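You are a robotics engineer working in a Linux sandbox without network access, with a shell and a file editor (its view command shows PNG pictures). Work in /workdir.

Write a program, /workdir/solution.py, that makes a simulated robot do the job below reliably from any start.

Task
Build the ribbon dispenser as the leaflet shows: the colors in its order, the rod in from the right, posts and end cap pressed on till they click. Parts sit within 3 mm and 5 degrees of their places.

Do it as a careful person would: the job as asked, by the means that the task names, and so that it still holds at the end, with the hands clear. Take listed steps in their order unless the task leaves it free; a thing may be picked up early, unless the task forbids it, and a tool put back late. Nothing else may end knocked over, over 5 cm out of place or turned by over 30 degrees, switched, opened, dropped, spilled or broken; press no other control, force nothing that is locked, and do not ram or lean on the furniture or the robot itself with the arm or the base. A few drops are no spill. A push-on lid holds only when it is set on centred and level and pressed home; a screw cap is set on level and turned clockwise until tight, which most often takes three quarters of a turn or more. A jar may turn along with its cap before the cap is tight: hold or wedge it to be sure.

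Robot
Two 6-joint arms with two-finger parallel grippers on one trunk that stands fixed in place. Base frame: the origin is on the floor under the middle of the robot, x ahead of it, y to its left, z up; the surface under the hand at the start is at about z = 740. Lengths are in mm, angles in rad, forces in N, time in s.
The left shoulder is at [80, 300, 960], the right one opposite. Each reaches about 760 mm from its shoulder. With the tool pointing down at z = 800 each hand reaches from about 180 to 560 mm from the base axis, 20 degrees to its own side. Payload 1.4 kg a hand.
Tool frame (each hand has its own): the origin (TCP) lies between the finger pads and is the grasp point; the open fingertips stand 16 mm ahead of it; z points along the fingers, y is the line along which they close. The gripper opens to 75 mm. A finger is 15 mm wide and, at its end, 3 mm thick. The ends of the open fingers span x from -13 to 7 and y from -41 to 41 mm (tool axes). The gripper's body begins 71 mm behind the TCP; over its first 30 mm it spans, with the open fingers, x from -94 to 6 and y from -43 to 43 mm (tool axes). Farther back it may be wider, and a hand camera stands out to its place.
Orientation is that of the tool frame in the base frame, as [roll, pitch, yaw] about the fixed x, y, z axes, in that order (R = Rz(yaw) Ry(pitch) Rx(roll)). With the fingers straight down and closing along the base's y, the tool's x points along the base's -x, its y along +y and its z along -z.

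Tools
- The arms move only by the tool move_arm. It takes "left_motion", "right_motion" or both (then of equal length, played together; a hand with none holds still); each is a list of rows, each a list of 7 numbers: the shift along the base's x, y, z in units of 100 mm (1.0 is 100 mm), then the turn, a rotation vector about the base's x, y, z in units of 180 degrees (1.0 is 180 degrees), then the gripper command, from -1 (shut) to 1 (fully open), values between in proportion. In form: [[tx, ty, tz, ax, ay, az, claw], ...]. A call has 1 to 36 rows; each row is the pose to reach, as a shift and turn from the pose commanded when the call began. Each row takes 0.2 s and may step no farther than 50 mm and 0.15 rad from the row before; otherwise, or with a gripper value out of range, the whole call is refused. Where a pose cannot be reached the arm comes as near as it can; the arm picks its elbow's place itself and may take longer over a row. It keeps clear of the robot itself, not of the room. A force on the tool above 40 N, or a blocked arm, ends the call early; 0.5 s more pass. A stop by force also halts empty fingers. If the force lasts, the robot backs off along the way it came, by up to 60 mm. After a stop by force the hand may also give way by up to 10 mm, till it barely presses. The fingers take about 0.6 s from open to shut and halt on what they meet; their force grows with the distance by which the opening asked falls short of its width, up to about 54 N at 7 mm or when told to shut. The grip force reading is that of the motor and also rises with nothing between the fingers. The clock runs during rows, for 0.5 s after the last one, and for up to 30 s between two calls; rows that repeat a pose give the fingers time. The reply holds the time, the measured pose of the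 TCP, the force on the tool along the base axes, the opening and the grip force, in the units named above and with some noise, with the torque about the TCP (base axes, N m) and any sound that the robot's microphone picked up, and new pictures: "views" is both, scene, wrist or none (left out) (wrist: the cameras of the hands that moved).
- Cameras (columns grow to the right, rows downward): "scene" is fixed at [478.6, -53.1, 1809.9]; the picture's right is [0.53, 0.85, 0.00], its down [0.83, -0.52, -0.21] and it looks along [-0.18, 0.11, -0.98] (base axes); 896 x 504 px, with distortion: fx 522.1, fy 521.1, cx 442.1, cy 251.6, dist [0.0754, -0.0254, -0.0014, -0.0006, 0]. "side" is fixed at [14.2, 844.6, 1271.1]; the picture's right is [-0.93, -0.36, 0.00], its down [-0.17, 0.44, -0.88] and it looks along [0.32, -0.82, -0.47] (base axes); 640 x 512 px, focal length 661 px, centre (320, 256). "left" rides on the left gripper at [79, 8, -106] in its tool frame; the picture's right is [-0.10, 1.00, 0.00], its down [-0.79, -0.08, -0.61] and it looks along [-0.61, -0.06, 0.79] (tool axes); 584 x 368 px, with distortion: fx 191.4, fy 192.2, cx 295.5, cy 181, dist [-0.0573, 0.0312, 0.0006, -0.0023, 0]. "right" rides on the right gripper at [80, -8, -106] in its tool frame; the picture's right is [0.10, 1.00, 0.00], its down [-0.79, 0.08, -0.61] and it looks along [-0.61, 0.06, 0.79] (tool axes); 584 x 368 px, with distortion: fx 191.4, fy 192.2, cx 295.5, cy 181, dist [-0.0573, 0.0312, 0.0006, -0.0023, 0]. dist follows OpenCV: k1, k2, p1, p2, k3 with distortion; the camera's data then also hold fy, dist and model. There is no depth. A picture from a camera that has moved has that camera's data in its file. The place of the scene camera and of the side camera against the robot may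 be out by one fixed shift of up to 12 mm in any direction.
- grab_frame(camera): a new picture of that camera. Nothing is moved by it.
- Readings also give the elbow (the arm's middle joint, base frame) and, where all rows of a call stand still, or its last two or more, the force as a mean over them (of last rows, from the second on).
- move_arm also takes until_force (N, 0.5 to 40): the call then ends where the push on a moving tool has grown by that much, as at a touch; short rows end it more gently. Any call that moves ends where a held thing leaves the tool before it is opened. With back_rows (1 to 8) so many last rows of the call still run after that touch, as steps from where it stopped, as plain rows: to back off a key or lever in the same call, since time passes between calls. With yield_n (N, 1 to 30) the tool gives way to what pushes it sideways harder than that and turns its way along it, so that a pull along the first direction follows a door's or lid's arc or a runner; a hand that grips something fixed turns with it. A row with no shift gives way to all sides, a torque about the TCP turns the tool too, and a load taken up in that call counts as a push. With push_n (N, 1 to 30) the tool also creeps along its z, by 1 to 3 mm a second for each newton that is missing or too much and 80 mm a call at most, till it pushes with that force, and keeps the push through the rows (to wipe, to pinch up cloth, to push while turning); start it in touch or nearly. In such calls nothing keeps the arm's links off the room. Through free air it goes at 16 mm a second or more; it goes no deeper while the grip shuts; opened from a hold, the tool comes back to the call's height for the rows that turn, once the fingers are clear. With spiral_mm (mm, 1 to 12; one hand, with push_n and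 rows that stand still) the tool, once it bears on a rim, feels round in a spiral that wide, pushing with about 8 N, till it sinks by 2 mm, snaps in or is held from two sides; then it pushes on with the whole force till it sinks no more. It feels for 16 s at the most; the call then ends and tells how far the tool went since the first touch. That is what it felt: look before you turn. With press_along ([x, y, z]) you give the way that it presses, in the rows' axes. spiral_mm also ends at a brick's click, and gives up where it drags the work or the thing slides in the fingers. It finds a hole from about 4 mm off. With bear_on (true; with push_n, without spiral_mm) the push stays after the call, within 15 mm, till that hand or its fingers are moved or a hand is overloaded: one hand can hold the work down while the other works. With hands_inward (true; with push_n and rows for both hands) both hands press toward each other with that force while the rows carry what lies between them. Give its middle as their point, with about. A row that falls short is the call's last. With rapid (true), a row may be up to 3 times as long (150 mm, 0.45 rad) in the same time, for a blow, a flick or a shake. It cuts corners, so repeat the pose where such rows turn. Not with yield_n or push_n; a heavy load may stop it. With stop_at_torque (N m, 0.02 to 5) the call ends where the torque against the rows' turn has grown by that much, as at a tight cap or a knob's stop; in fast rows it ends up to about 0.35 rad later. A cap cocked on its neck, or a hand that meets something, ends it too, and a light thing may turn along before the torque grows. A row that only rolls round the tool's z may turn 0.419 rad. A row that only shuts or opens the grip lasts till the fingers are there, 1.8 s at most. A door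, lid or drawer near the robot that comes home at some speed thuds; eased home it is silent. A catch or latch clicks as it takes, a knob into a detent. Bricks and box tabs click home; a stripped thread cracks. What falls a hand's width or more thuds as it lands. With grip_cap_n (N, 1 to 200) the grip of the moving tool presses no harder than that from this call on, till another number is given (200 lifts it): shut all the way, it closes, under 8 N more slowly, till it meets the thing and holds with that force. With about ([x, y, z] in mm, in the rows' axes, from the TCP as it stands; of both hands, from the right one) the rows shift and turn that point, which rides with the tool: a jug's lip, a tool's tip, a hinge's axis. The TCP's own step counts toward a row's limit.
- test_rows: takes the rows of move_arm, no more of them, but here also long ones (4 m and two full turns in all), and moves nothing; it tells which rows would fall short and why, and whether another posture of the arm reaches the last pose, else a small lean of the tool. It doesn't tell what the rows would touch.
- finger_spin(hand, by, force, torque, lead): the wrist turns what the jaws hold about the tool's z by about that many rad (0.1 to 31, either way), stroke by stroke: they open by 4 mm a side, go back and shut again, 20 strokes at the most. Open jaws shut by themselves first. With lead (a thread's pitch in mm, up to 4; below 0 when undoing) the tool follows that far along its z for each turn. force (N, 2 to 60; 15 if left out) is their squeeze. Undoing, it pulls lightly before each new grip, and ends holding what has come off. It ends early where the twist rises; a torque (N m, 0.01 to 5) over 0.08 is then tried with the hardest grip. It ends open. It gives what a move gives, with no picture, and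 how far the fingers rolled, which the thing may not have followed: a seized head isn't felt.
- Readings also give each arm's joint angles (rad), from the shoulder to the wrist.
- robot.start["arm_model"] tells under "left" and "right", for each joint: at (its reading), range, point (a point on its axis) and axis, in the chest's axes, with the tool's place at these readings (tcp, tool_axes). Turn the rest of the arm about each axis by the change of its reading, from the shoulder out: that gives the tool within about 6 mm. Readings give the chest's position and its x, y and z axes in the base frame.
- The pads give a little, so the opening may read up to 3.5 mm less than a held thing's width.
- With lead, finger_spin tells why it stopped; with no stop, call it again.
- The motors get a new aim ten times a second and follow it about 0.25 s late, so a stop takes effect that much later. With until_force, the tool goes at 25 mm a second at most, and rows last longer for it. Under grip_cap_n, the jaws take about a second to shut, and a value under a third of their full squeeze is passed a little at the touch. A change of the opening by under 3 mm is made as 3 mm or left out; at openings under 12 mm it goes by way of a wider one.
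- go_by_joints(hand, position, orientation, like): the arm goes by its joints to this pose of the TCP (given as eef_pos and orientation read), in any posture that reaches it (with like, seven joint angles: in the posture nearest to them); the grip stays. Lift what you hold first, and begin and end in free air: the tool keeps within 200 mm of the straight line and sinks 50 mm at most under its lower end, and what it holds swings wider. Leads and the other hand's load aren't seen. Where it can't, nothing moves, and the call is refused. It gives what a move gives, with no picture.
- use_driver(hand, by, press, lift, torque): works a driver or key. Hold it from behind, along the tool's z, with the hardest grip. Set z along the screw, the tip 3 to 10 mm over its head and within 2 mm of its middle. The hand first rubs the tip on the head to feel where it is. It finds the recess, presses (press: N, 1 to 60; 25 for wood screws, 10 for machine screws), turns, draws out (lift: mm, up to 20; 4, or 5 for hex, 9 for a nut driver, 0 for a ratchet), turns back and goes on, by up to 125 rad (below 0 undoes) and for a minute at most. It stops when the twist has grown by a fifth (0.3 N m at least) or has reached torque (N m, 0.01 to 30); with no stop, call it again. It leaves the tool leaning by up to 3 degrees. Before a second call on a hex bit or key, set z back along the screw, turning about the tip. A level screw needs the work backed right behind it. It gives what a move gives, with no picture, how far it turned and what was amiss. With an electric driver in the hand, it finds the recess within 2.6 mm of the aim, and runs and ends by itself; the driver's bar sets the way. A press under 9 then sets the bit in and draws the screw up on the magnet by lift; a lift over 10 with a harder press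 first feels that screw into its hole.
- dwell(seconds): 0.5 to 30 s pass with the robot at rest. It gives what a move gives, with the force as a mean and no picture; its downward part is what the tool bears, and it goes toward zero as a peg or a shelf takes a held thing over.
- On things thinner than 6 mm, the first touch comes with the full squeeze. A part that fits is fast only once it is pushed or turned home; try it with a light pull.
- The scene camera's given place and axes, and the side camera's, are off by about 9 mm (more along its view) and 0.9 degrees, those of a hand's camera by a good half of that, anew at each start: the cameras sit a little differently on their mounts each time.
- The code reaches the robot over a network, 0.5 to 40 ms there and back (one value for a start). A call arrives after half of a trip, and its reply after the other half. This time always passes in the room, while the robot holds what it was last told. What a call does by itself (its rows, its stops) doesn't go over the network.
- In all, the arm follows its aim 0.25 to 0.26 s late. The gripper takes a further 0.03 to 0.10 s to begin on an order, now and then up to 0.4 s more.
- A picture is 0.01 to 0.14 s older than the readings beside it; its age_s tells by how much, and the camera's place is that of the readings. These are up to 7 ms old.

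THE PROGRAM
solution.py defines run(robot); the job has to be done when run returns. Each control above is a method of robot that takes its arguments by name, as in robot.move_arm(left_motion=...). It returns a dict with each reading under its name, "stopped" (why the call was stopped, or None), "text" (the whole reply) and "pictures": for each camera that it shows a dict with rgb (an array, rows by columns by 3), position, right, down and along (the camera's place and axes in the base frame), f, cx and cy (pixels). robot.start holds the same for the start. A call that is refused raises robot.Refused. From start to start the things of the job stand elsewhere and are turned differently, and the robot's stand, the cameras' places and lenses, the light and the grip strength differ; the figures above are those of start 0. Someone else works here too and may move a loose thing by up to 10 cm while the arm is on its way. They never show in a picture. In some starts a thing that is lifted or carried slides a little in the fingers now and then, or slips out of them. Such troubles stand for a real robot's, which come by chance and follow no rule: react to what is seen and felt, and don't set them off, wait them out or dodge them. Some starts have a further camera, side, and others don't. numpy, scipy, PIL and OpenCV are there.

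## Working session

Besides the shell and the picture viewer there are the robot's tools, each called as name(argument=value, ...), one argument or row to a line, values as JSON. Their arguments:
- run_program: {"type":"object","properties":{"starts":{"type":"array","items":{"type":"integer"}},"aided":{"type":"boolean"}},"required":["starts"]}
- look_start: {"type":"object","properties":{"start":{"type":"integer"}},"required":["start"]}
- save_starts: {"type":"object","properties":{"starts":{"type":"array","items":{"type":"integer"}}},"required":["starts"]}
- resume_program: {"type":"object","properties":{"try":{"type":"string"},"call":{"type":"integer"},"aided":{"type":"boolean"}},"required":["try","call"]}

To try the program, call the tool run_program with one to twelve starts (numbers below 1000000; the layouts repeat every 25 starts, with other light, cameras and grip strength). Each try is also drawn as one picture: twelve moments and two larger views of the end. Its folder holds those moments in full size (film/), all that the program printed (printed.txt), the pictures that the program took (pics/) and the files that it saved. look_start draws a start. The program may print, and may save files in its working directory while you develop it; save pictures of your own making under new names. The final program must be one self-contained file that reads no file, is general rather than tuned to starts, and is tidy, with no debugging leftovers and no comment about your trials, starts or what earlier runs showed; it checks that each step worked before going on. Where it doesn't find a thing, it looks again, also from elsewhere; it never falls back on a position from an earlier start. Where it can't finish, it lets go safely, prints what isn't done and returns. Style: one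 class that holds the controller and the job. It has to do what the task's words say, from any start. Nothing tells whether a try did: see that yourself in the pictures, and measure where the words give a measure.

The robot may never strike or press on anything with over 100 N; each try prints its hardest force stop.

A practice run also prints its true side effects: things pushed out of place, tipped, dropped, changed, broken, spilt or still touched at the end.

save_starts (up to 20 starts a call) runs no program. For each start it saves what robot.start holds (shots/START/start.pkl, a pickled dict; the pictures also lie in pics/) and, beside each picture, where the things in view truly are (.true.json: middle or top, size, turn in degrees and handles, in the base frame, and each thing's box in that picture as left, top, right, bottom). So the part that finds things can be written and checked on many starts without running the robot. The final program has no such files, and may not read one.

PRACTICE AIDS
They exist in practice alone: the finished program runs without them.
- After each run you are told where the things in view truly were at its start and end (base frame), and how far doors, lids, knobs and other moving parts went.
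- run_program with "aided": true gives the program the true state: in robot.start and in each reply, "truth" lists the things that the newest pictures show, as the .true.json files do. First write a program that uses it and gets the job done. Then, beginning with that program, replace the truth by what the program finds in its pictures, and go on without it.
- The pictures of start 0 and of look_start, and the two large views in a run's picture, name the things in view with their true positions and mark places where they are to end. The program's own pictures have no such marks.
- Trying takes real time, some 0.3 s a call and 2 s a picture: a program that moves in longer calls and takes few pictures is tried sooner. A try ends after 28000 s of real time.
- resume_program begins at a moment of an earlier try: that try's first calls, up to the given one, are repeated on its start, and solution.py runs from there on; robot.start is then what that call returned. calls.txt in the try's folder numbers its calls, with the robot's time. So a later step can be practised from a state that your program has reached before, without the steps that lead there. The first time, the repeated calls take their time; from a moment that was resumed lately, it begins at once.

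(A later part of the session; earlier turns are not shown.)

```bash
cd /workdir && cat src/a_geo.py src/b_arm.py src/b_shapes.py
```

```text
import functools
import itertools

import cv2
import numpy as np
from scipy.spatial import ConvexHull
from scipy.spatial.transform import Rotation

DEG = np.pi / 180
EX, EY, EZ = np.eye(3)
TABLE = 740.0


# ---------------------------------------------------------------- rigid motions

def unit(v):
    v = np.asarray(v, float)
    return v / np.maximum(np.linalg.norm(v, axis=-1, keepdims=True), 1e-12)


def rot(v):
    """The rotation matrix of a rotation vector."""
    return cv2.Rodrigues(np.asarray(v, float))[0]


def rotvec(R):
    return Rotation.from_matrix(R).as_rotvec()


def frame(p=(0, 0, 0), R=None):
    M = np.eye(4)
    M[:3, 3] = p
    if R is not None:
        M[:3, :3] = R
    return M


def flat(p, yaw):
    return frame(p, rot(EZ * yaw))


def inv(M):
    return frame(-M[:3, :3].T @ M[:3, 3], M[:3, :3].T)


def apply(M, P):
    return np.asarray(P, float) @ M[:3, :3].T + M[:3, 3]


def nudge(d):
    """The motion of six numbers: a shift and a rotation vector."""
    return frame(d[:3], rot(d[3:]))


def gap(A, B):
    """The six numbers that lead from frame A to frame B, in A's axes."""
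    D = inv(A) @ B
    return np.r_[D[:3, 3], rotvec(D[:3, :3])]


def adjoint(M):
    """Takes a small motion in the axes of frame M to the same motion about the origin."""
    A = np.zeros((6, 6))
    A[:3, :3] = A[3:, 3:] = M[:3, :3]
    A[:3, 3:] = np.cross(M[:3, 3], M[:3, :3].T).T
    return A


def shifted(M, d):
    """One frame or an array of them, shifted by d."""
    M = M.copy()
    M[..., :3, 3] += d
    return M


def turn_onto(a, b):
    """The least rotation that takes direction a to direction b."""
    return rot(unit(np.cross(a, b)) * np.arctan2(np.linalg.norm(np.cross(a, b)), np.dot(a, b)))


def grid(*axes):
    """All combinations of the values along some axes, one to a row."""
    return np.array(list(itertools.product(*axes)), float)


def spaced(first, last, pitch):
    return np.linspace(first, last, int(np.ceil(abs(last - first) / pitch)) + 1)


def yaw_of(M):
    return np.arctan2(M[1, 0], M[0, 0])


def wrap(a):
    return (a + np.pi) % (2 * np.pi) - np.pi


def squared(R):
    u, _, v = np.linalg.svd(R)
    return u @ v


def sigma(shift, turn):
    """Standard deviations of a pose from millimetres and degrees."""
    return np.r_[np.broadcast_to(shift, 3), np.broadcast_to(turn, 3) * DEG].astype(float)


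# ---------------------------------------------------------------- the arms

UPPER_ARM, FOREARM, WRIST = 264.0, (245.0, 60.0), 74.0
TOOL_FROM_WRIST = np.array([44.0, 0.0, 166.3])
TOOL_AHEAD = np.array([[0, 0, 1.0], [0, 1, 0], [-1, 0, 0]])
TOOL_DOWN = np.diag([-1.0, 1, -1])
JOINT_LOW = np.array([-2.58, -1.535, 0.035, -1.535, -1.535, -2.059])
JOINT_HIGH = np.array([2.58, 2.059, 3.054, 1.535, 1.535, 2.059])
JOINT_STIFFNESS = np.array([80.0, 80.0, 80.0, 10.0, 10.0, 10.0])


def chain(side, q):
    """The tool's frame, and each joint's point and axis. q is as `joints` gives it; side is 1 (left) or -1."""
    R, p = rot(EZ * q[0]), np.array([60.0, 300.0 * side, 960.0])
    points, axes = [p], [EZ]
    links = ((20, 0, 0), (0, 0, UPPER_ARM), (FOREARM[0], 0, FOREARM[1]), (WRIST, 0, 0), (0, 0, 0))
    for link, axis, angle in zip(links, (EY, EY, EY, EZ, EX), (q[1], q[2] - np.pi / 2, q[3], q[4], q[5])):
        p = p + R @ link
        points.append(p)
        axes.append(R @ axis)
        R = R @ rot(axis * angle)
    R = R @ TOOL_AHEAD
    return frame(p + R @ TOOL_FROM_WRIST, R), np.array(points), np.array(axes)


def joints(side, M):
    """Joint angles (elbow up) for one tool frame or an array of them, and how far the elbow is from being stretched."""
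    w = M[..., :3, 3] - M[..., :3, :3] @ TOOL_FROM_WRIST - (60.0, 300.0 * side, 960.0)
    swing = np.arctan2(w[..., 1], w[..., 0])
    c, s = np.cos(swing)[..., None], np.sin(swing)[..., None]
    x, y, z = np.moveaxis(M[..., :3, :3] @ TOOL_AHEAD.T, -2, 0)
    ahead, across = c * x + s * y, c * y - s * x
    pitch = np.arctan2(-z[..., 0], ahead[..., 0])
    bend, roll = np.arcsin(np.clip(across[..., 0], -1, 1)), np.arctan2(-across[..., 2], across[..., 1])
    out, up = np.hypot(w[..., 0], w[..., 1]) - 20 - WRIST * np.cos(pitch), w[..., 2] + WRIST * np.sin(pitch)
    span, fore = np.hypot(out, up), np.hypot(*FOREARM)
    fold = np.arccos(np.clip((span ** 2 - UPPER_ARM ** 2 - fore ** 2) / (2 * UPPER_ARM * fore), -1, 1))
    shoulder = np.arctan2(out, up) - np.arctan2(fore * np.sin(fold), UPPER_ARM + fore * np.cos(fold))
    elbow = fold + np.arctan2(FOREARM[1], FOREARM[0])
    return np.stack([swing, shoulder, elbow, pitch - shoulder - elbow + np.pi / 2, bend, roll], -1), fold


def gravity_torques(side, q):
    """The torque of the arm's own weight on each joint, in N m."""
    M, p, axes = chain(side, q)
    middles = np.array([(p[1] + p[2]) / 2, (p[2] + p[3]) / 2, p[3], apply(M, (-44, 0, -110))])
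    masses = np.array([1.2, 1.0, 0.4, 1.0]) * (np.arange(6)[:, None] <= (1, 2, 2, 5))
    lever = np.einsum("jk,jkc->jc", masses, middles - p[:, None])
    return 0.00981 * (lever[:, 0] * axes[:, 1] - lever[:, 1] * axes[:, 0])


def hand_axes(yaw, lean=0.0, toward=None):
    """Fingers down with the camera looking toward `yaw`, then leaning by `lean` toward the bearing `toward`."""
    toward = yaw if toward is None else toward
    return rot(lean * np.array([np.sin(toward), -np.cos(toward), 0])) @ rot(EZ * yaw) @ TOOL_DOWN


# ---------------------------------------------------------------- the look of things

# Per material: log brightness, log red/green and log blue/green against the table, and their spreads.
MATERIALS = {
    "table": (0.00, 0.00, 0.00, 0.15, 0.015),
    "felt": (-0.50, -0.20, -0.05, 0.15, 0.025),
    "wood": (-0.24, 0.19, -0.25, 0.15, 0.035),
    "holder": (-0.62, 0.16, -0.23, 0.30, 0.06),
    "slot": (-1.37, 0.27, -0.34, 0.30, 0.10),
    "white": (0.13, -0.01, 0.03, 0.13, 0.025),
    "card": (0.00, 0.01, -0.03, 0.15, 0.035),
    "pink": (-0.42, 0.49, 0.24, 0.18, 0.05),
    "green": (-0.41, -0.55, -0.24, 0.18, 0.08),
    "yellow": (-0.13, 0.18, -0.88, 0.15, 0.10),
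    "purple": (-0.78, 0.27, 0.61, 0.18, 0.06),
    "walnut": (-1.05, 0.21, -0.14, 0.22, 0.06),
    "brass": (-0.47, 0.13, -0.68, 0.35, 0.22),
    "steel": (-0.12, -0.03, 0.02, 0.35, 0.04),
    "bore": (-1.30, 0.05, -0.05, 0.55, 0.20),
    "hand": (-0.95, -0.01, 0.03, 0.25, 0.05),
    "unknown": (0.00, 0.00, 0.00, 99.0, 99.0),
}
MATERIAL = {name: i for i, name in enumerate(MATERIALS)}
TINT = np.array([m[:3] for m in MATERIALS.values()])
TINT_SPREAD = np.array([(m[3], m[4], m[4]) for m in MATERIALS.values()])
TO_TINT = np.array([[0, 1, 0], [1, -1, 0], [0, -1, 1]], float)


class Solid:
    """A convex piece of a thing; `trust` weighs its edges in a fit."""

    def __init__(self, points, material, trust=1.0):
        points = np.asarray(points, float)
        hull = ConvexHull(points)
        _, first, face = np.unique(np.round(hull.equations, 4) + 0.0, axis=0, return_index=True, return_inverse=True)
        face = face.ravel()
        self.normals, self.offsets = hull.equations[first, :3], -hull.equations[first, 3]
        edges = [(s[(k + 1) % 3], s[(k + 2) % 3], face[i], face[j])
                 for i, s in enumerate(hull.simplices) for k, j in enumerate(hull.neighbors[i])
                 if i < j and face[i] != face[j]]
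        a, b, self.face_a, self.face_b = np.array(edges).T
        self.ends = np.stack([points[a], points[b]], 1)
        self.sharp = np.sum(self.normals[self.face_a] * self.normals[self.face_b], 1) < 0.8
        self.points = points[hull.vertices]
        self.middle = (points.min(0) + points.max(0)) / 2
        self.radius = np.linalg.norm(points - self.middle, axis=1).max()
        self.material, self.trust = MATERIAL[material], trust


def box(x, y, z, material, trust=1.0):
    return Solid(list(itertools.product(x, y, z)), material, trust)


def about(middle, size):
    return middle - size / 2, middle + size / 2


def lathe(profile, material, at=(0, 0, 0), axis=2, trust=1.0, sides=24):
    """A turned piece from (place along the axis, radius) pairs."""
    a = (np.arange(sides) + 0.5) * 2 * np.pi / sides
    grow = 2 / (1 + np.cos(np.pi / sides))
    rings = np.concatenate([np.c_[grow * r * np.cos(a), grow * r * np.sin(a), np.full(sides, z)] for z, r in profile])
    return Solid(np.roll(rings, axis + 1, 1) + at, material, trust)


def prism(x, outline, material, trust=1.0):
    return Solid([(u, y, z) for u in x for y, z in outline], material, trust)


# The base: x runs to the dispenser's right, y to its back, z up from the table.
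BASE_HALF, BASE_TOP = (108.0, 68.0), 26.0
SLOT_X, SLOT_Y, SLOT_FLOOR = 42.0 * np.arange(-2, 3), 20.0, 14.0
BAY_X = (SLOT_X[1:] + SLOT_X[:-1]) / 2
PEG_X, PEG_Y, PEG_TOP = (-84.0, 84.0), -48.0, 36.0
AXLE_Z = 55.5
# Parts have their middle as origin. The axis of a divider, spool, rod or cap is its x, that of a post its z.
DIVIDER_HALF, DIVIDER_HOLE = (3.0, 35.0, 31.0), 10.5
SPOOL_R, SPOOL_HALF = 28.0, 15.0
ROD_HALF, ROD_R, HEAD_R, HEAD_FROM = 105.0, 3.0, 11.0, 89.0
CAP_HALF, CAP_R = 11.0, 11.0
POST_HALF, POST_R, POST_SHOULDER = 15.0, 8.0, 4.0
BAR_HALF = (98.0, 9.0, 4.5)
BOARD_HALF, BOARD_TOP = (130.0, 110.0), 8.0
RACK_X, RACK_Y = 46.0 * np.arange(-2, 3), -55.0
NEST_X, NEST_Y, NEST_Z = 64.0 * np.arange(-1.5, 2), 61.3, 36.0
ROD_REST, BAR_REST, CAP_REST = (0.0, 71.3, 24.0), (0.0, 5.3, 20.5), (75.0, -70.4, 19.0)
STUD_X, STUD_Y = (-80.0, -10.0), -70.0
# The leaflet: its printed areas (left, right, bottom, top, darkness), and each bay's spool in its two largest drawings.
SHEET_HALF, SHEET_HEIGHT, SHEET_LEAN = 210.0, 297.0, 60 * DEG
SHEET_PRINT = ((-200, 66, 276, 294, 0.4), (-198, -135, 172, 205, 0.6), (-112, -52, 168, 212, 0.25), (-35, 30, 170, 212, 0.35),
               (48, 108, 172, 210, 0.25), (142, 198, 162, 222, 0.35), (-197, -133, 35, 75, 0.25), (-114, -50, 35, 75, 0.35),
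               (-32, 68, 42, 98, 0.75), (87, 195, 29, 99, 0.8))
SHEET_SPOOLS = (((108, 74), (-6.5, 90.5)), ((130, 74), (11.5, 85.5)), ((151, 74), (28.5, 80.5)), ((172.5, 74), (45.5, 76)))
RIBBONS = ("green", "pink", "purple", "yellow")
# A finger from its tip back: the tool's z, the span in x, and its faces' distances from the pad's plane.
FINGER = ((15.5, -1.5, 4.3, 0, 2.6), (10, -6.5, 5.5, 0, 3.4), (-5, -20, 5.6, 0, 6.1), (-18, -31, 6.2, 0.6, 8.6),
          (-32, -44, 6.2, 1.2, 15), (-45, -60, 6.2, 1.3, 20.4), (-56, -100, 6.2, 1.3, 26), (-70, -100, 6.2, 1.3, 28))
HAND_BALLS = np.array([(x, side * y, z, r) for side in (-1, 1) for x, y, z, r in (
    (-5, 20, 0, 24), (-22, 28, -38, 30), (-72, 24, -76, 38), (-16, 24, -80, 38), (-44, 0, -130, 36), (-44, 0, -168, 44),
    (35, 4, -120, 18), (87, 8, -117, 22))], float)


def base_shape():
    solids = [box(about(0, 2 * BASE_HALF[0]), about(0, 2 * BASE_HALF[1]), (0, BASE_TOP), "wood")]
    solids += [box(about(x, 6.8), about(SLOT_Y, 71.0), (BASE_TOP - 1, BASE_TOP + 0.05), "slot") for x in SLOT_X]
    wedge = ((11, BASE_TOP), (23, BASE_TOP), (23, BASE_TOP + 8.5))
    solids += [prism(about(x, 35.0), [(SLOT_Y + s * y, z) for y, z in wedge], "wood", 0.0) for x in BAY_X for s in (-1, 1)]
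    solids += [lathe([(BASE_TOP, 2.8), (PEG_TOP - 1, 2.8), (PEG_TOP, 1.8)], "brass", (x, PEG_Y, 0), sides=12) for x in PEG_X]
    return solids


def divider_shape():
    t, w, h = DIVIDER_HALF
    corner = [(s * (w - 12 + 12 * np.cos(a)), h - 12 + 12 * np.sin(a)) for s in (-1, 1) for a in np.linspace(0, np.pi / 2, 5)]
    return [prism((-t, t), corner + [(-w, -h), (w, -h)], "white"),
            lathe([(-t - 0.05, 4.8), (t + 0.05, 4.8)], "bore", (0, 0, DIVIDER_HOLE), 0, 0.5, 12)]


def spool_shape(colour):
    w = SPOOL_HALF
    return [lathe([(-w + 1.6, SPOOL_R - 1.4), (w - 1.6, SPOOL_R - 1.4)], colour, axis=0, sides=36),
            lathe([(-w, SPOOL_R), (-w + 1.6, SPOOL_R)], "card", axis=0, sides=36),
            lathe([(w - 1.6, SPOOL_R), (w, SPOOL_R)], "card", axis=0, sides=36),
            lathe([(-w - 0.05, 7.2), (w + 0.05, 7.2)], "bore", axis=0)]


def rod_shape():
    return [lathe([(-ROD_HALF, 0.9), (-ROD_HALF + 6, ROD_R), (HEAD_FROM, ROD_R)], "steel", axis=0),
            lathe([(HEAD_FROM, HEAD_R), (ROD_HALF, HEAD_R)], "steel", axis=0)]


def cap_shape():
    return [lathe([(-CAP_HALF, 8.1), (-CAP_HALF + 3.8, CAP_R), (CAP_HALF, CAP_R)], "walnut", axis=0),
            lathe([(0, 4.3), (CAP_HALF + 0.05, 4.3)], "bore", axis=0, trust=0.3)]


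def post_shape():
    return [lathe([(-POST_HALF, POST_R), (POST_SHOULDER, POST_R)], "brass"),
            lathe([(POST_SHOULDER, 3.0), (POST_HALF - 4, 3.0), (POST_HALF, 1.2)], "brass", sides=12),
            lathe([(-POST_HALF - 0.05, 4.3), (0, 4.3)], "bore", trust=0.3, sides=12)]


def bar_shape():
    x, y, z = BAR_HALF
    return [box((-x, x), (-y, y), (-z, z), "walnut")] + [
        lathe([(-z - 0.05, 3.5), (z + 0.05, 3.5)], "bore", (u, 0, 0), trust=0.5, sides=12) for u in PEG_X]


def plate():
    return box(about(0, 2 * BOARD_HALF[0]), about(0, 2 * BOARD_HALF[1]), (0, BOARD_TOP), "felt")


def spool_board_shape():
    solids = [plate()]
    solids += [box(about(x + s * 6.6, 6.0), about(RACK_Y, 70.0), (BOARD_TOP, 20), "holder", 0.5) for x in RACK_X for s in (-1, 1)]
    solids += [box(about(x, 36.0), about(NEST_Y + s * 18.0, 9.0), (BOARD_TOP, 17), "holder", 0.0) for x in NEST_X for s in (-1, 1)]
    return solids


def rod_board_shape():
    solids = [plate()]
    solids += [box(about(x, 10.0), about(BAR_REST[1], 40.0), (BOARD_TOP, 16), "holder", 0.5) for x in (-60, 60)]
    for x in (-70, 50):
        solids.append(box(about(x, 10.0), about(ROD_REST[1], 40.0), (BOARD_TOP, 20), "holder", 0.5))
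        solids += [box(about(x, 10.0), about(ROD_REST[1] + s * 7.8, 8.8), (20, 25), "holder", 0.5) for s in (-1, 1)]
    solids += [box(about(CAP_REST[0], 30.0), about(STUD_Y + s * 12.0, 6.0), (BOARD_TOP, 12), "holder", 0.5) for s in (-1, 1)]
    solids += [lathe([(BOARD_TOP, 2.3), (16, 2.3)], "holder", (x, STUD_Y, 0), trust=0.5, sides=12) for x in STUD_X]
    return solids


def on_sheet(u, v):
    """The point of the leaning leaflet that lies u to the right of its middle and v up from its foot."""
    return np.stack(np.broadcast_arrays(u, v * np.cos(SHEET_LEAN), v * np.sin(SHEET_LEAN)), -1)


def leaflet_shape():
    marks = np.linspace(-3, SHEET_HEIGHT + 10, 13)
    return [Solid([on_sheet(u, v) + (0, y, 0) for u, v, y in grid((-SHEET_HALF - 5, SHEET_HALF + 5), band, (0, 5))], "unknown", 0.0)
            for band in zip(marks, marks[1:])]


def trunk_shape():
    return [box((-100, 166), (-440, 440), (780, 860), "unknown", 0.0)] + [
        lathe([(860, 55.0), (1020, 55.0)], "unknown", (60, y, 0), trust=0.0, sides=12) for y in (-300, 300)]


def finger_shape(side):
    """A finger in the tool's axes, its pad at y = 0 and its back toward `side`."""
    return [Solid([(x, side * y, level[0]) for level in pair for x in level[1:3] for y in level[3:]], "hand", float(pair[1][0] > -50))
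            for pair in zip(FINGER, FINGER[1:])]


def palm_shape():
    return [box((-94, 6), (-48, 48), (-101, -60), "hand", 0.0),
            lathe([(-200, 32.0), (-101, 32.0)], "hand", (-44, 0, 0), trust=0.0, sides=12)]
```

```bash
cd /workdir && cat src/c_view.py src/c_wfind.py src/c_wparts.py
```

```text
# ---------------------------------------------------------------- pictures

class Picture:
    """One picture with its lens. `pose` is the camera's frame as the robot gave it."""

    def __init__(self, data):
        self.rgb = np.asarray(data["rgb"], np.float32)
        self.focal = np.array([data["f"], data.get("fy", data["f"])], float)
        self.centre = np.array([data["cx"], data["cy"]], float) - 0.5
        self.lens = np.array(data.get("dist", np.zeros(5)), float)
        self.size = np.array(self.rgb.shape[1::-1])
        self.pose = frame(data["position"], squared(np.array([data["right"], data["down"], data["along"]]).T))
        corners = self.rays(np.array([(0, 0), (1, 0), (0, 1), (1, 1)]) * self.size)
        self.field = (corners[:, :2] / corners[:, 2:]).max(0), (corners[:, :2] / corners[:, 2:]).min(0)

    def bend(self, xy):
        k1, k2, p1, p2, k3 = self.lens
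        x, y = xy[..., 0], xy[..., 1]
        r = x * x + y * y
        g = 1 + r * (k1 + r * (k2 + r * k3))
        return np.stack([x * g + 2 * p1 * x * y + p2 * (r + 2 * x * x), y * g + p1 * (r + 2 * y * y) + 2 * p2 * x * y], -1)

    def pixels(self, Q):
        """Pixels of points in the camera's frame; those out of its field are held near its rim."""
        xy = Q[..., :2] / np.maximum(Q[..., 2:], 1e-3)
        return self.bend(np.clip(xy, 1.25 * self.field[1], 1.25 * self.field[0])) * self.focal + self.centre

    def rays(self, uv):
        """Unit rays through pixels, in the camera's frame."""
        aim = (np.asarray(uv, float) - self.centre) / self.focal
        xy = aim.copy()
        for _ in range(12):
            xy += 0.7 * (aim - self.bend(xy))
        return unit(np.concatenate([xy, np.ones_like(xy[..., :1])], -1))

    def inside(self, uv, margin=2):
        return np.all((uv >= margin) & (uv <= self.size - 1 - margin), -1)

    def read(self, uv, image=None):
        """Colours at an array (n, m, 2) of pixels."""
        return cv2.remap(self.rgb if image is None else image, uv.astype(np.float32), None, cv2.INTER_LINEAR,
                         borderMode=cv2.BORDER_REPLICATE)


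class Body:
    """A thing, a hand or a camera. `local` is its frame in that of its parent."""

    def __init__(self, name, solids=(), local=None, parent=None):
        self.name, self.solids, self.parent = name, list(solids), parent
        self.local = np.eye(4) if local is None else local
        self.state, self.lost = None, False

    @property
    def pose(self):
        return self.local if self.parent is None else self.parent.pose @ self.local

    @property
    def place(self):
        return self.pose[:3, 3]

    def line(self):
        """The body and those that it rides on."""
        return [self] + ([] if self.parent is None else self.parent.line())

    def twists(self):
        """How each of the body's own unknowns moves it, as columns of twists about the origin."""
        return adjoint(self.pose)

    def correct(self, d):
        self.local = self.local @ nudge(d)


def cast(bodies, eye, rays):
    """What rays from one point meet first: distance, index of the body, material and the face's upward part."""
    with np.errstate(divide="ignore"):
        depth = np.where(rays[:, 2] < 0, (TABLE - eye[2]) / rays[:, 2], np.inf)
    owner = np.full(len(rays), -1)
    material = np.where(np.isfinite(depth), MATERIAL["table"], MATERIAL["unknown"])
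    upward = np.ones(len(rays))
    for index, body in enumerate(bodies):
        M = body.pose
        start, local = M[:3, :3].T @ (eye - M[:3, 3]), rays @ M[:3, :3]
        for solid in body.solids:
            to = solid.middle - start
            spare = to @ to - solid.radius ** 2
            near = np.flatnonzero(local @ to > np.sqrt(spare)) if spare > 0 else np.arange(len(rays))
            room = solid.offsets - solid.normals @ start
            front = np.flatnonzero(room < 0)
            if not len(near) or not len(front):
                continue
            slope = local[near] @ solid.normals.T
            enter = room[front] / np.minimum(slope[:, front], -1e-9)
            face, t = enter.argmax(1), enter.max(1)
            hit = (t < depth[near]) & np.all(slope * t[:, None] <= room + 1e-4, 1)
            where = near[hit]
            depth[where], owner[where], material[where] = t[hit], index, solid.material
            upward[where] = solid.normals[front[face[hit]]] @ M[2, :3]
    return depth, owner, material, upward


def expected_tint(material, upward):
    """Mean and spread of the colour of faces; those that look sideways get less light."""
    tint, spread = TINT[material].copy(), TINT_SPREAD[material].copy()
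    aside = np.clip(1 - upward, 0, 1.2)
    tint[:, 0] -= 0.5 * aside ** 1.3
    spread = np.hypot(spread, aside[:, None] * (0.2, 0.03, 0.04))
    return tint, spread


class Edges:
    """Points on the edges of bodies as a camera should see them, with the change of colour across each."""

    def __init__(self, picture, eye, bodies, scene, spacing=3.0):
        self.picture = picture
        to_eye = inv(eye)
        found = [self.outline(k, j, solid, to_eye @ body.pose, spacing)
                 for k, body in enumerate(bodies) for j, solid in enumerate(body.solids) if solid.trust > 0]
        self.body, self.piece, self.point, self.trust, self.pixel, self.normal, seen = (
            np.concatenate(part) for part in zip(*found))
        far = np.linalg.norm(seen, axis=1)
        sides = [picture.rays(self.pixel + s * 1.3 * self.normal) for s in (-1, 1)]
        rays = np.concatenate([unit(seen)] + sides) @ eye[:3, :3].T
        depth, owner, material, upward = (a.reshape(3, -1) for a in cast(scene, eye[:3, 3], rays))
        (tint_a, spread_a), (tint_b, spread_b) = (expected_tint(material[s], upward[s]) for s in (1, 2))
        step, variance = tint_b - tint_a, spread_a ** 2 + spread_b ** 2 + 0.015 ** 2
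        self.contrast = np.sqrt(np.sum(step ** 2 / variance, 1))
        self.filter = (step / variance) @ TO_TINT / np.maximum(self.contrast, 1e-3)[:, None] ** 2
        own = np.array([scene.index(b) for b in bodies])[self.body]
        self.outward = (owner[1] == own).astype(float) - (owner[2] == own)
        clear = np.all((owner[1:] == own) | (depth[1:] > far - 3 - 0.03 * far), 0)
        known = np.all(material[1:] != MATERIAL["unknown"], 0)
        self.keep((depth[0] > far - 0.6) & clear & known & np.any(owner[1:] == own, 0) & (self.contrast > 1.3))

    def outline(self, k, j, solid, M, spacing):
        """Evenly spaced points on the outline and the creases of one solid, whose frame in the camera is M."""
        front = solid.normals @ inv(M)[:3, 3] > solid.offsets
        a, b = front[solid.face_a], front[solid.face_b]
        ends = solid.ends[(a != b) | (a & b & solid.sharp)]
        cuts = np.ceil(np.linalg.norm(ends[:, 1] - ends[:, 0], axis=1) / 8).astype(int)
        edge = np.repeat(np.arange(len(ends)), cuts)
        step = (ends[edge, 1] - ends[edge, 0]) / cuts[edge, None]
        begin = ends[edge, 0] + step * (np.arange(len(edge)) - (np.cumsum(cuts) - cuts)[edge])[:, None]
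        near, far = (self.picture.pixels(apply(M, P)) for P in (begin, begin + step))
        length = np.linalg.norm(far - near, axis=1) * (self.picture.inside(near) | self.picture.inside(far))
        total = np.cumsum(length)
        marks = np.arange(spacing / 2, total[-1] if len(total) else 0, spacing)
        at = np.searchsorted(total, marks)
        point = begin[at] + step[at] * (1 - (total[at] - marks) / length[at])[:, None]
        seen = apply(M, point)
        pixel = self.picture.pixels(seen)
        along = unit(self.picture.pixels(apply(M, point + 0.02 * step[at])) - pixel)
        good = self.picture.inside(pixel, 4) & (seen[:, 2] > 15)
        n = good.sum()
        return (np.full(n, k), np.full(n, j), point[good], np.full(n, solid.trust), pixel[good],
                along[good] @ np.array([[0, 1.0], [-1, 0]]), seen[good])

    def keep(self, which):
        for name, value in list(vars(self).items()):
            if isinstance(value, np.ndarray):
                setattr(self, name, value[which])

    def search(self, reach, count=4):
        """The best steps of the right colour within `reach` pixels of each point: their offsets and worth."""
        self.offset, self.worth = np.zeros((2, len(self.pixel), count))
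        if not len(self.pixel):
            return
        s = np.arange(-np.ceil(reach) - 2, np.ceil(reach) + 2.1, 0.5)
        line = self.pixel[:, None] + s[None, :, None] * self.normal[:, None]
        along = self.normal[:, None, ::-1] * (1, -1)
        colour = sum(self.picture.read(line + t * along) for t in (-1, 0, 1)) / 3 + 6
        logs = np.einsum("nsc,nc->ns", np.log(colour), self.filter)
        wide = logs[:, 6:] - logs[:, :-6]
        mean = (colour[:, 6:] + colour[:, :-6]) / 2
        before, here, after = (np.einsum("nsc,nc->ns", (colour[:, 4 + i:len(s) - 2 + i] - colour[:, 2 + i:len(s) - 4 + i]) / mean,
                                         self.filter) for i in (-1, 0, 1))
        peak = (here > before) & (here >= after) & (here > 0) & self.picture.inside(line[:, 3:-3], 1)
        strength = np.where(peak, np.clip(np.minimum(wide, 2.5 * here), 0, 1), 0)
        fine = 0.25 * (before - after) / np.minimum(before - 2 * here + after, -1e-9)
        order = np.argsort(-strength * np.exp(-0.5 * (s[3:-3] / (2 * reach)) ** 2), 1)[:, :count]
        self.offset = np.take_along_axis(s[3:-3] + np.clip(fine, -0.25, 0.25), order, 1)
        self.worth = np.clip((np.take_along_axis(strength, order, 1) - 0.1) / 0.45, 0, 1)

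    def match(self, moved, width):
        """For points moved along their normals: the offset of the step that suits each best, and how well (0 to 1)."""
        suit = self.worth * np.exp(-0.5 * ((self.offset - moved[:, None]) / width) ** 2)
        best = suit.argmax(1)[:, None]
        return np.take_along_axis(self.offset, best, 1)[:, 0], np.take_along_axis(suit, best, 1)[:, 0]


# ---------------------------------------------------------------- finding things by their colour

def tints(picture, eye, scene):
    """A picture's log colours against those of the table in it."""
    logs = np.log(cv2.GaussianBlur(picture.rgb, (0, 0), 0.7) + 6) @ TO_TINT.T.astype(np.float32)
    uv = grid(*(np.arange(4, n - 4, 9) for n in picture.size)).astype(int)
    rays = picture.rays(uv) @ eye[:3, :3].T
    depth, owner, _, _ = cast(scene, eye[:3, 3], rays)
    x, y, _ = (eye[:3, 3] + rays * np.minimum(depth, 1e4)[:, None]).T
    bare = (owner < 0) & (x > 250) & (x < 800) & (np.abs(y) < 560)
    sample = logs[uv[:, 1], uv[:, 0]][bare if bare.sum() > 20 else slice(None)][:1500]
    kin = np.exp(-0.5 * np.sum(((sample[:, None] - sample) / (0.25, 0.035, 0.035)) ** 2, 2))
    kin = kin[np.argmax(kin.sum(1) * np.exp(sample[:, 0]))]
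    return logs - kin @ sample / kin.sum()


def unlikeness(tint, material, upward=0.7):
    """The squared distance of colours from that of a material, in spreads that allow for shade and cast."""
    mean, spread = expected_tint(np.atleast_1d(material), np.atleast_1d(upward))
    return np.sum(((tint - mean) / np.hypot(spread, (0.3, 0.035, 0.04))) ** 2, -1)


def patches(picture, eye, material, scene):
    """Patches of a material's colour that the scene does not account for: each one's rays and the height under it."""
    tint = tints(picture, eye, scene)
    misfit = unlikeness(tint, material)
    v, u = np.nonzero(misfit < 7)
    rays = picture.rays(np.c_[u, v]) @ eye[:3, :3].T
    depth, _, behind, upward = cast(scene, eye[:3, 3], rays)
    x, y, z = (eye[:3, 3] + rays * np.minimum(depth, 1e4)[:, None]).T
    new = (misfit[v, u] < unlikeness(tint[v, u], behind, upward) - 2) & (behind != MATERIAL["hand"])
    new &= (x > 150) & (x < 950) & (np.abs(y) < 780)
    mask = np.zeros(misfit.shape, np.uint8)
    mask[v[new], u[new]] = 1
    mask = cv2.morphologyEx(mask, cv2.MORPH_OPEN, np.ones((2, 2)))
    count, labels = cv2.connectedComponents(cv2.dilate(mask, np.ones((3, 3))))
    label = (labels * mask)[v, u]
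    return [(rays[label == k], np.percentile(z[label == k], 30)) for k in np.flatnonzero(np.bincount(label, minlength=count) > 9) if k]


def guesses(picture, eye, part, scene):
    """Frames in which a part would fill the patches of its colour, the likeliest first."""
    outline = np.concatenate([s.points for s in part.solids if s.material == part.solids[0].material])
    start, found = eye[:3, 3], []
    for rays, floor in patches(picture, eye, part.solids[0].material, scene):
        for stance in part.stances:
            level = floor + np.mean(apply(stance, outline)[:, 2])
            spots = (start + rays * (level - start[2]) / rays[:, 2:])[:, :2]
            middle, _, angle = cv2.minAreaRect(spots.astype(np.float32))
            for yaw in angle * DEG + part.bearings(stance):
                M = flat((*middle, floor), yaw)
                sight = apply(M @ stance, outline) - start
                shape = (start + sight * (level - start[2]) / sight[:, 2:])[:, :2] @ M[:2, :2]
                size = np.ptp(shape, axis=0)
                low, high = np.percentile(spots @ M[:2, :2], (0.3, 99.7), 0) - (shape.min(0), shape.max(0))
                if np.all((high - low > -0.65 * size) & (high - low < 1.2 * size + 10)):
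                    ways = [(a, b) if abs(b - a) > 10 + 0.05 * s else ((a + b) / 2,) for a, b, s in zip(low, high, size)]
                    found += [(np.sum(np.abs(high - low) / (size + 10)), M @ frame((*d, 0)) @ stance) for d in grid(*ways)]
    return [M for _, M in sorted(found, key=lambda guess: guess[0])]


def ribbon_order(picture, eye, scene, places):
    """The ribbon colour at each of four sets of points, or None where the picture leaves a doubt."""
    uv = picture.pixels(apply(inv(eye), places))
    tint = picture.read(uv, tints(picture, eye, scene))[..., 1:]
    hues = TINT[[MATERIAL[colour] for colour in RIBBONS], 1:]
    strength = np.minimum(np.linalg.norm(tint, axis=-1) / 0.3, 1) * picture.inside(uv)
    votes = np.mean(strength[..., None] * np.exp(8 * (unit(tint) @ unit(hues).T - 1)), 1)
    ranked = sorted((votes[range(4), order].sum(), order) for order in itertools.permutations(range(4)))
    return [RIBBONS[k] for k in ranked[-1][1]] if ranked[-1][0] - ranked[-2][0] > 0.25 else None


def find_leaflet(picture, eye):
    """The frame in which the leaflet's print matches a picture best, and how well (0 to 1)."""
    best, score = np.array([650.0, 30.0, -np.pi / 2]), 0.0
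    scale = picture.focal[0] / np.linalg.norm(eye[:3, 3] - (*best[:2], TABLE))
    light = np.log(picture.rgb.min(2) + 20)
    dark = np.minimum(cv2.morphologyEx(light, cv2.MORPH_BLACKHAT, np.ones((int(75 * scale) | 1,) * 2)), 0.8)
    dark = np.maximum(dark - cv2.morphologyEx(dark, cv2.MORPH_OPEN, np.ones((int(25 * scale) | 1,) * 2)) / 2, 0)
    for pitch, steps in ((16.0, (15, 22, 6)), (10.0, (3, 3, 3)), (6.0, (3, 3, 3))):
        u, v = grid(spaced(-200, 200, pitch * 1.3), spaced(15, 290, pitch * 1.3)).T
        ink = sum(shade * np.clip(0.5 + np.minimum(u - a, b - u) / pitch, 0, 1) * np.clip(0.5 + np.minimum(v - c, d - v) / pitch, 0, 1)
                  for a, b, c, d, shade in SHEET_PRINT)
        step = np.array([pitch, pitch, pitch / 160]) * (pitch / 16)
        trials = best + grid(*(np.arange(-n, n + 1) for n in steps)) * step
        turned = np.exp(1j * trials[:, 2:]) * (on_sheet(u, v)[:, :2] @ (1, 1j)) + trials[:, :2] @ [[1], [1j]]
        points = np.stack(np.broadcast_arrays(turned.real, turned.imag, TABLE + on_sheet(u, v)[:, 2]), -1)
        uv = picture.pixels(apply(inv(eye), points).astype(np.float32))
        seen, shade = picture.inside(uv), picture.read(uv, cv2.GaussianBlur(dark, (0, 0), 0.4 * pitch * scale))
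        count = seen.sum(1, keepdims=True) + 1
        a, b = (seen * (w - np.sum(w * seen, 1, keepdims=True) / count) for w in (ink, shade))
        match = np.sum(a * b, 1) / np.sqrt((np.sum(a * a, 1) + 0.5) * (np.sum(b * b, 1) + 0.5)) * seen.mean(1) ** 0.2
        best, score = trials[match.argmax()], match.max()
    return flat((*best[:2], TABLE), best[2]), score


# ---------------------------------------------------------------- the parts

def turned(axis, degrees):
    return frame(R=rot(axis * degrees * DEG))


def grips(point, across, width, depths, angles=range(0, 360, 10), demerit=0.0):
    """Ways to hold a part between pads that close along `across`: the tool's frame, the width held and a demerit.

    `point` lies that deep between the fingers, which come from above and turn about `across` by the angles.
    """
    down = frame(point, np.c_[np.cross(across, -EZ), across, -EZ])
    return [(down @ turned(EY, angle) @ frame((0, 0, -depth)), width, demerit + 0.25 * k)
            for k, depth in enumerate(depths) for angle in angles]


class Part(Body):
    """A loose thing: how it can lie, which turns leave it looking the same, and how it can be held.

    Let go at up to `rock` degrees from a stance, it falls into that stance.
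    """

    def __init__(self, name, solids, stances=(np.eye(4),), axis=None, flips=(), holds=(), rock=0):
        super().__init__(name, solids)
        self.axis, self.lost, self.sure = axis, True, False
        points = np.concatenate([np.linspace(*edge, 2 + int(np.linalg.norm(edge[1] - edge[0]) / 8)) for s in solids for edge in s.ends])
        self.points = points[np.unique(np.round(points / 3), axis=0, return_index=True)[1]]
        self.stances = [shifted(M, -EZ * apply(M, points)[:, 2].min()) for M in stances]
        self.flips = [np.eye(4)] + [turned(flip, 180) for flip in flips]
        spins = [np.eye(4)] if axis is None else [turned(axis, angle) for angle in range(0, 360, 15)]
        self.turns = np.array([flip @ spin for flip in self.flips for spin in spins])
        self.grips, self.widths, self.demerits = (np.array([hold[k] for hold in holds]) for k in range(3))
        if holds:
            apart = np.arccos(np.clip(self.grips[:, :3, 2] @ self.grips[:, :3, 2].T, -1, 1)) / DEG
            alike = (self.demerits[:, None] == self.demerits) & (apart < rock + 1)
            self.askew = np.where(alike, 0.6 * (apart / 10) ** 2, np.inf)

    def bearings(self, stance):
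        """The turns about the vertical that make a difference to a stance."""
        up = stance[2, :3]
        if self.axis is not None and abs(up @ self.axis) > 0.99:
            return np.zeros(1)
        return np.arange(0, 180 if any(up @ flip[:3, :3] @ up > 0.99 for flip in self.flips[1:]) else 360, 30) * DEG

    def nearest(self, goal, M):
        """Of the frames in which the part looks as in `goal`, the one that is nearest to M."""
        options = [goal @ flip for flip in self.flips]
        if self.axis is not None:
            options = [frame(G[:3, 3], turn_onto(M[:3, :3] @ self.axis, G[:3, :3] @ self.axis) @ M[:3, :3]) for G in options]
        return max(options, key=lambda G: np.sum(G[:3, :3] * M[:3, :3]))

    def play(self, shift, turn, pivot=None):
        """The motions of so many mm and degrees in the frame `pivot`, or in the room's axes; a round part has no roll."""
        motions = adjoint(inv(self.pose) @ (frame(self.place) if pivot is None else pivot)) * sigma(shift, turn)
        if self.axis is not None:
            motions[3:] -= np.outer(self.axis, self.axis @ motions[3:])
        return motions


UPRIGHT, SLANTS = np.eye(4), range(-60, 61, 10)


def base():
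    """The base is held with a fingertip in each of two slots."""
    return Part("base", base_shape(), holds=[hold for x in BAY_X for across in (EX, -EX) for hold in
                                             grips((x, SLOT_Y, BASE_TOP - 3), across, 35, [12], range(-30, 41, 10))])


def divider():
    return Part("divider", divider_shape(), [UPRIGHT, turned(EY, 90)], None, [EZ],
                grips((0, 0, 11), EX, 6, [10], SLANTS) + grips((0, 0, 6), EY, 70, [11, 13.5, 15], demerit=2))


def spool(colour):
    return Part(colour + " spool", spool_shape(colour), [UPRIGHT, turned(EY, 90)], EX, [EZ],
                grips((0, 0, 21), EX, 30, [10.5], SLANTS) + grips((0, 0, 0), EY, 56, [7, 11], demerit=2), 10)


def rod():
    return Part("rod", rod_shape(), [turned(EY, -2.4)], EX, (),
                grips((99, 0, 0), EY, 22, [9, 11], SLANTS) + grips((50, 0, 0), EY, 6, [10, 12], SLANTS, 1))


def cap():
    return Part("end cap", cap_shape(), [UPRIGHT, turned(EY, 90), turned(EY, -90)], EX, (),
                grips((0, 0, 0), EY, 22, [8, 10, 12]), 20)


def post():
    return Part("post", post_shape(), [UPRIGHT, turned(EY, 90)], EZ, (), grips((0, 0, -5), EY, 16, [8, 10, 12]), 20)


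def bar():
    return Part("bar", bar_shape(), [UPRIGHT, turned(EX, 90)], None, [EX, EY, EZ], grips((0, 0, 0), EY, 18, [8, 11, 13], SLANTS))


class Seat:
    """Where a part belongs, in the base's axes.

    It goes in along `way` and enters a hole at each of the `gates`, so many mm from home. It is let go `drop` mm from home,
    or pressed on if it `clicks`.
    """

    def __init__(self, name, parts, place, way, gates, drop=0.0, clicks=False, arms=("left", "right")):
        self.name, self.parts, self.local, self.way, self.gates = name, parts, frame(place), way, gates
        self.drop, self.clicks, self.arms, self.part = drop, clicks, arms, None
```

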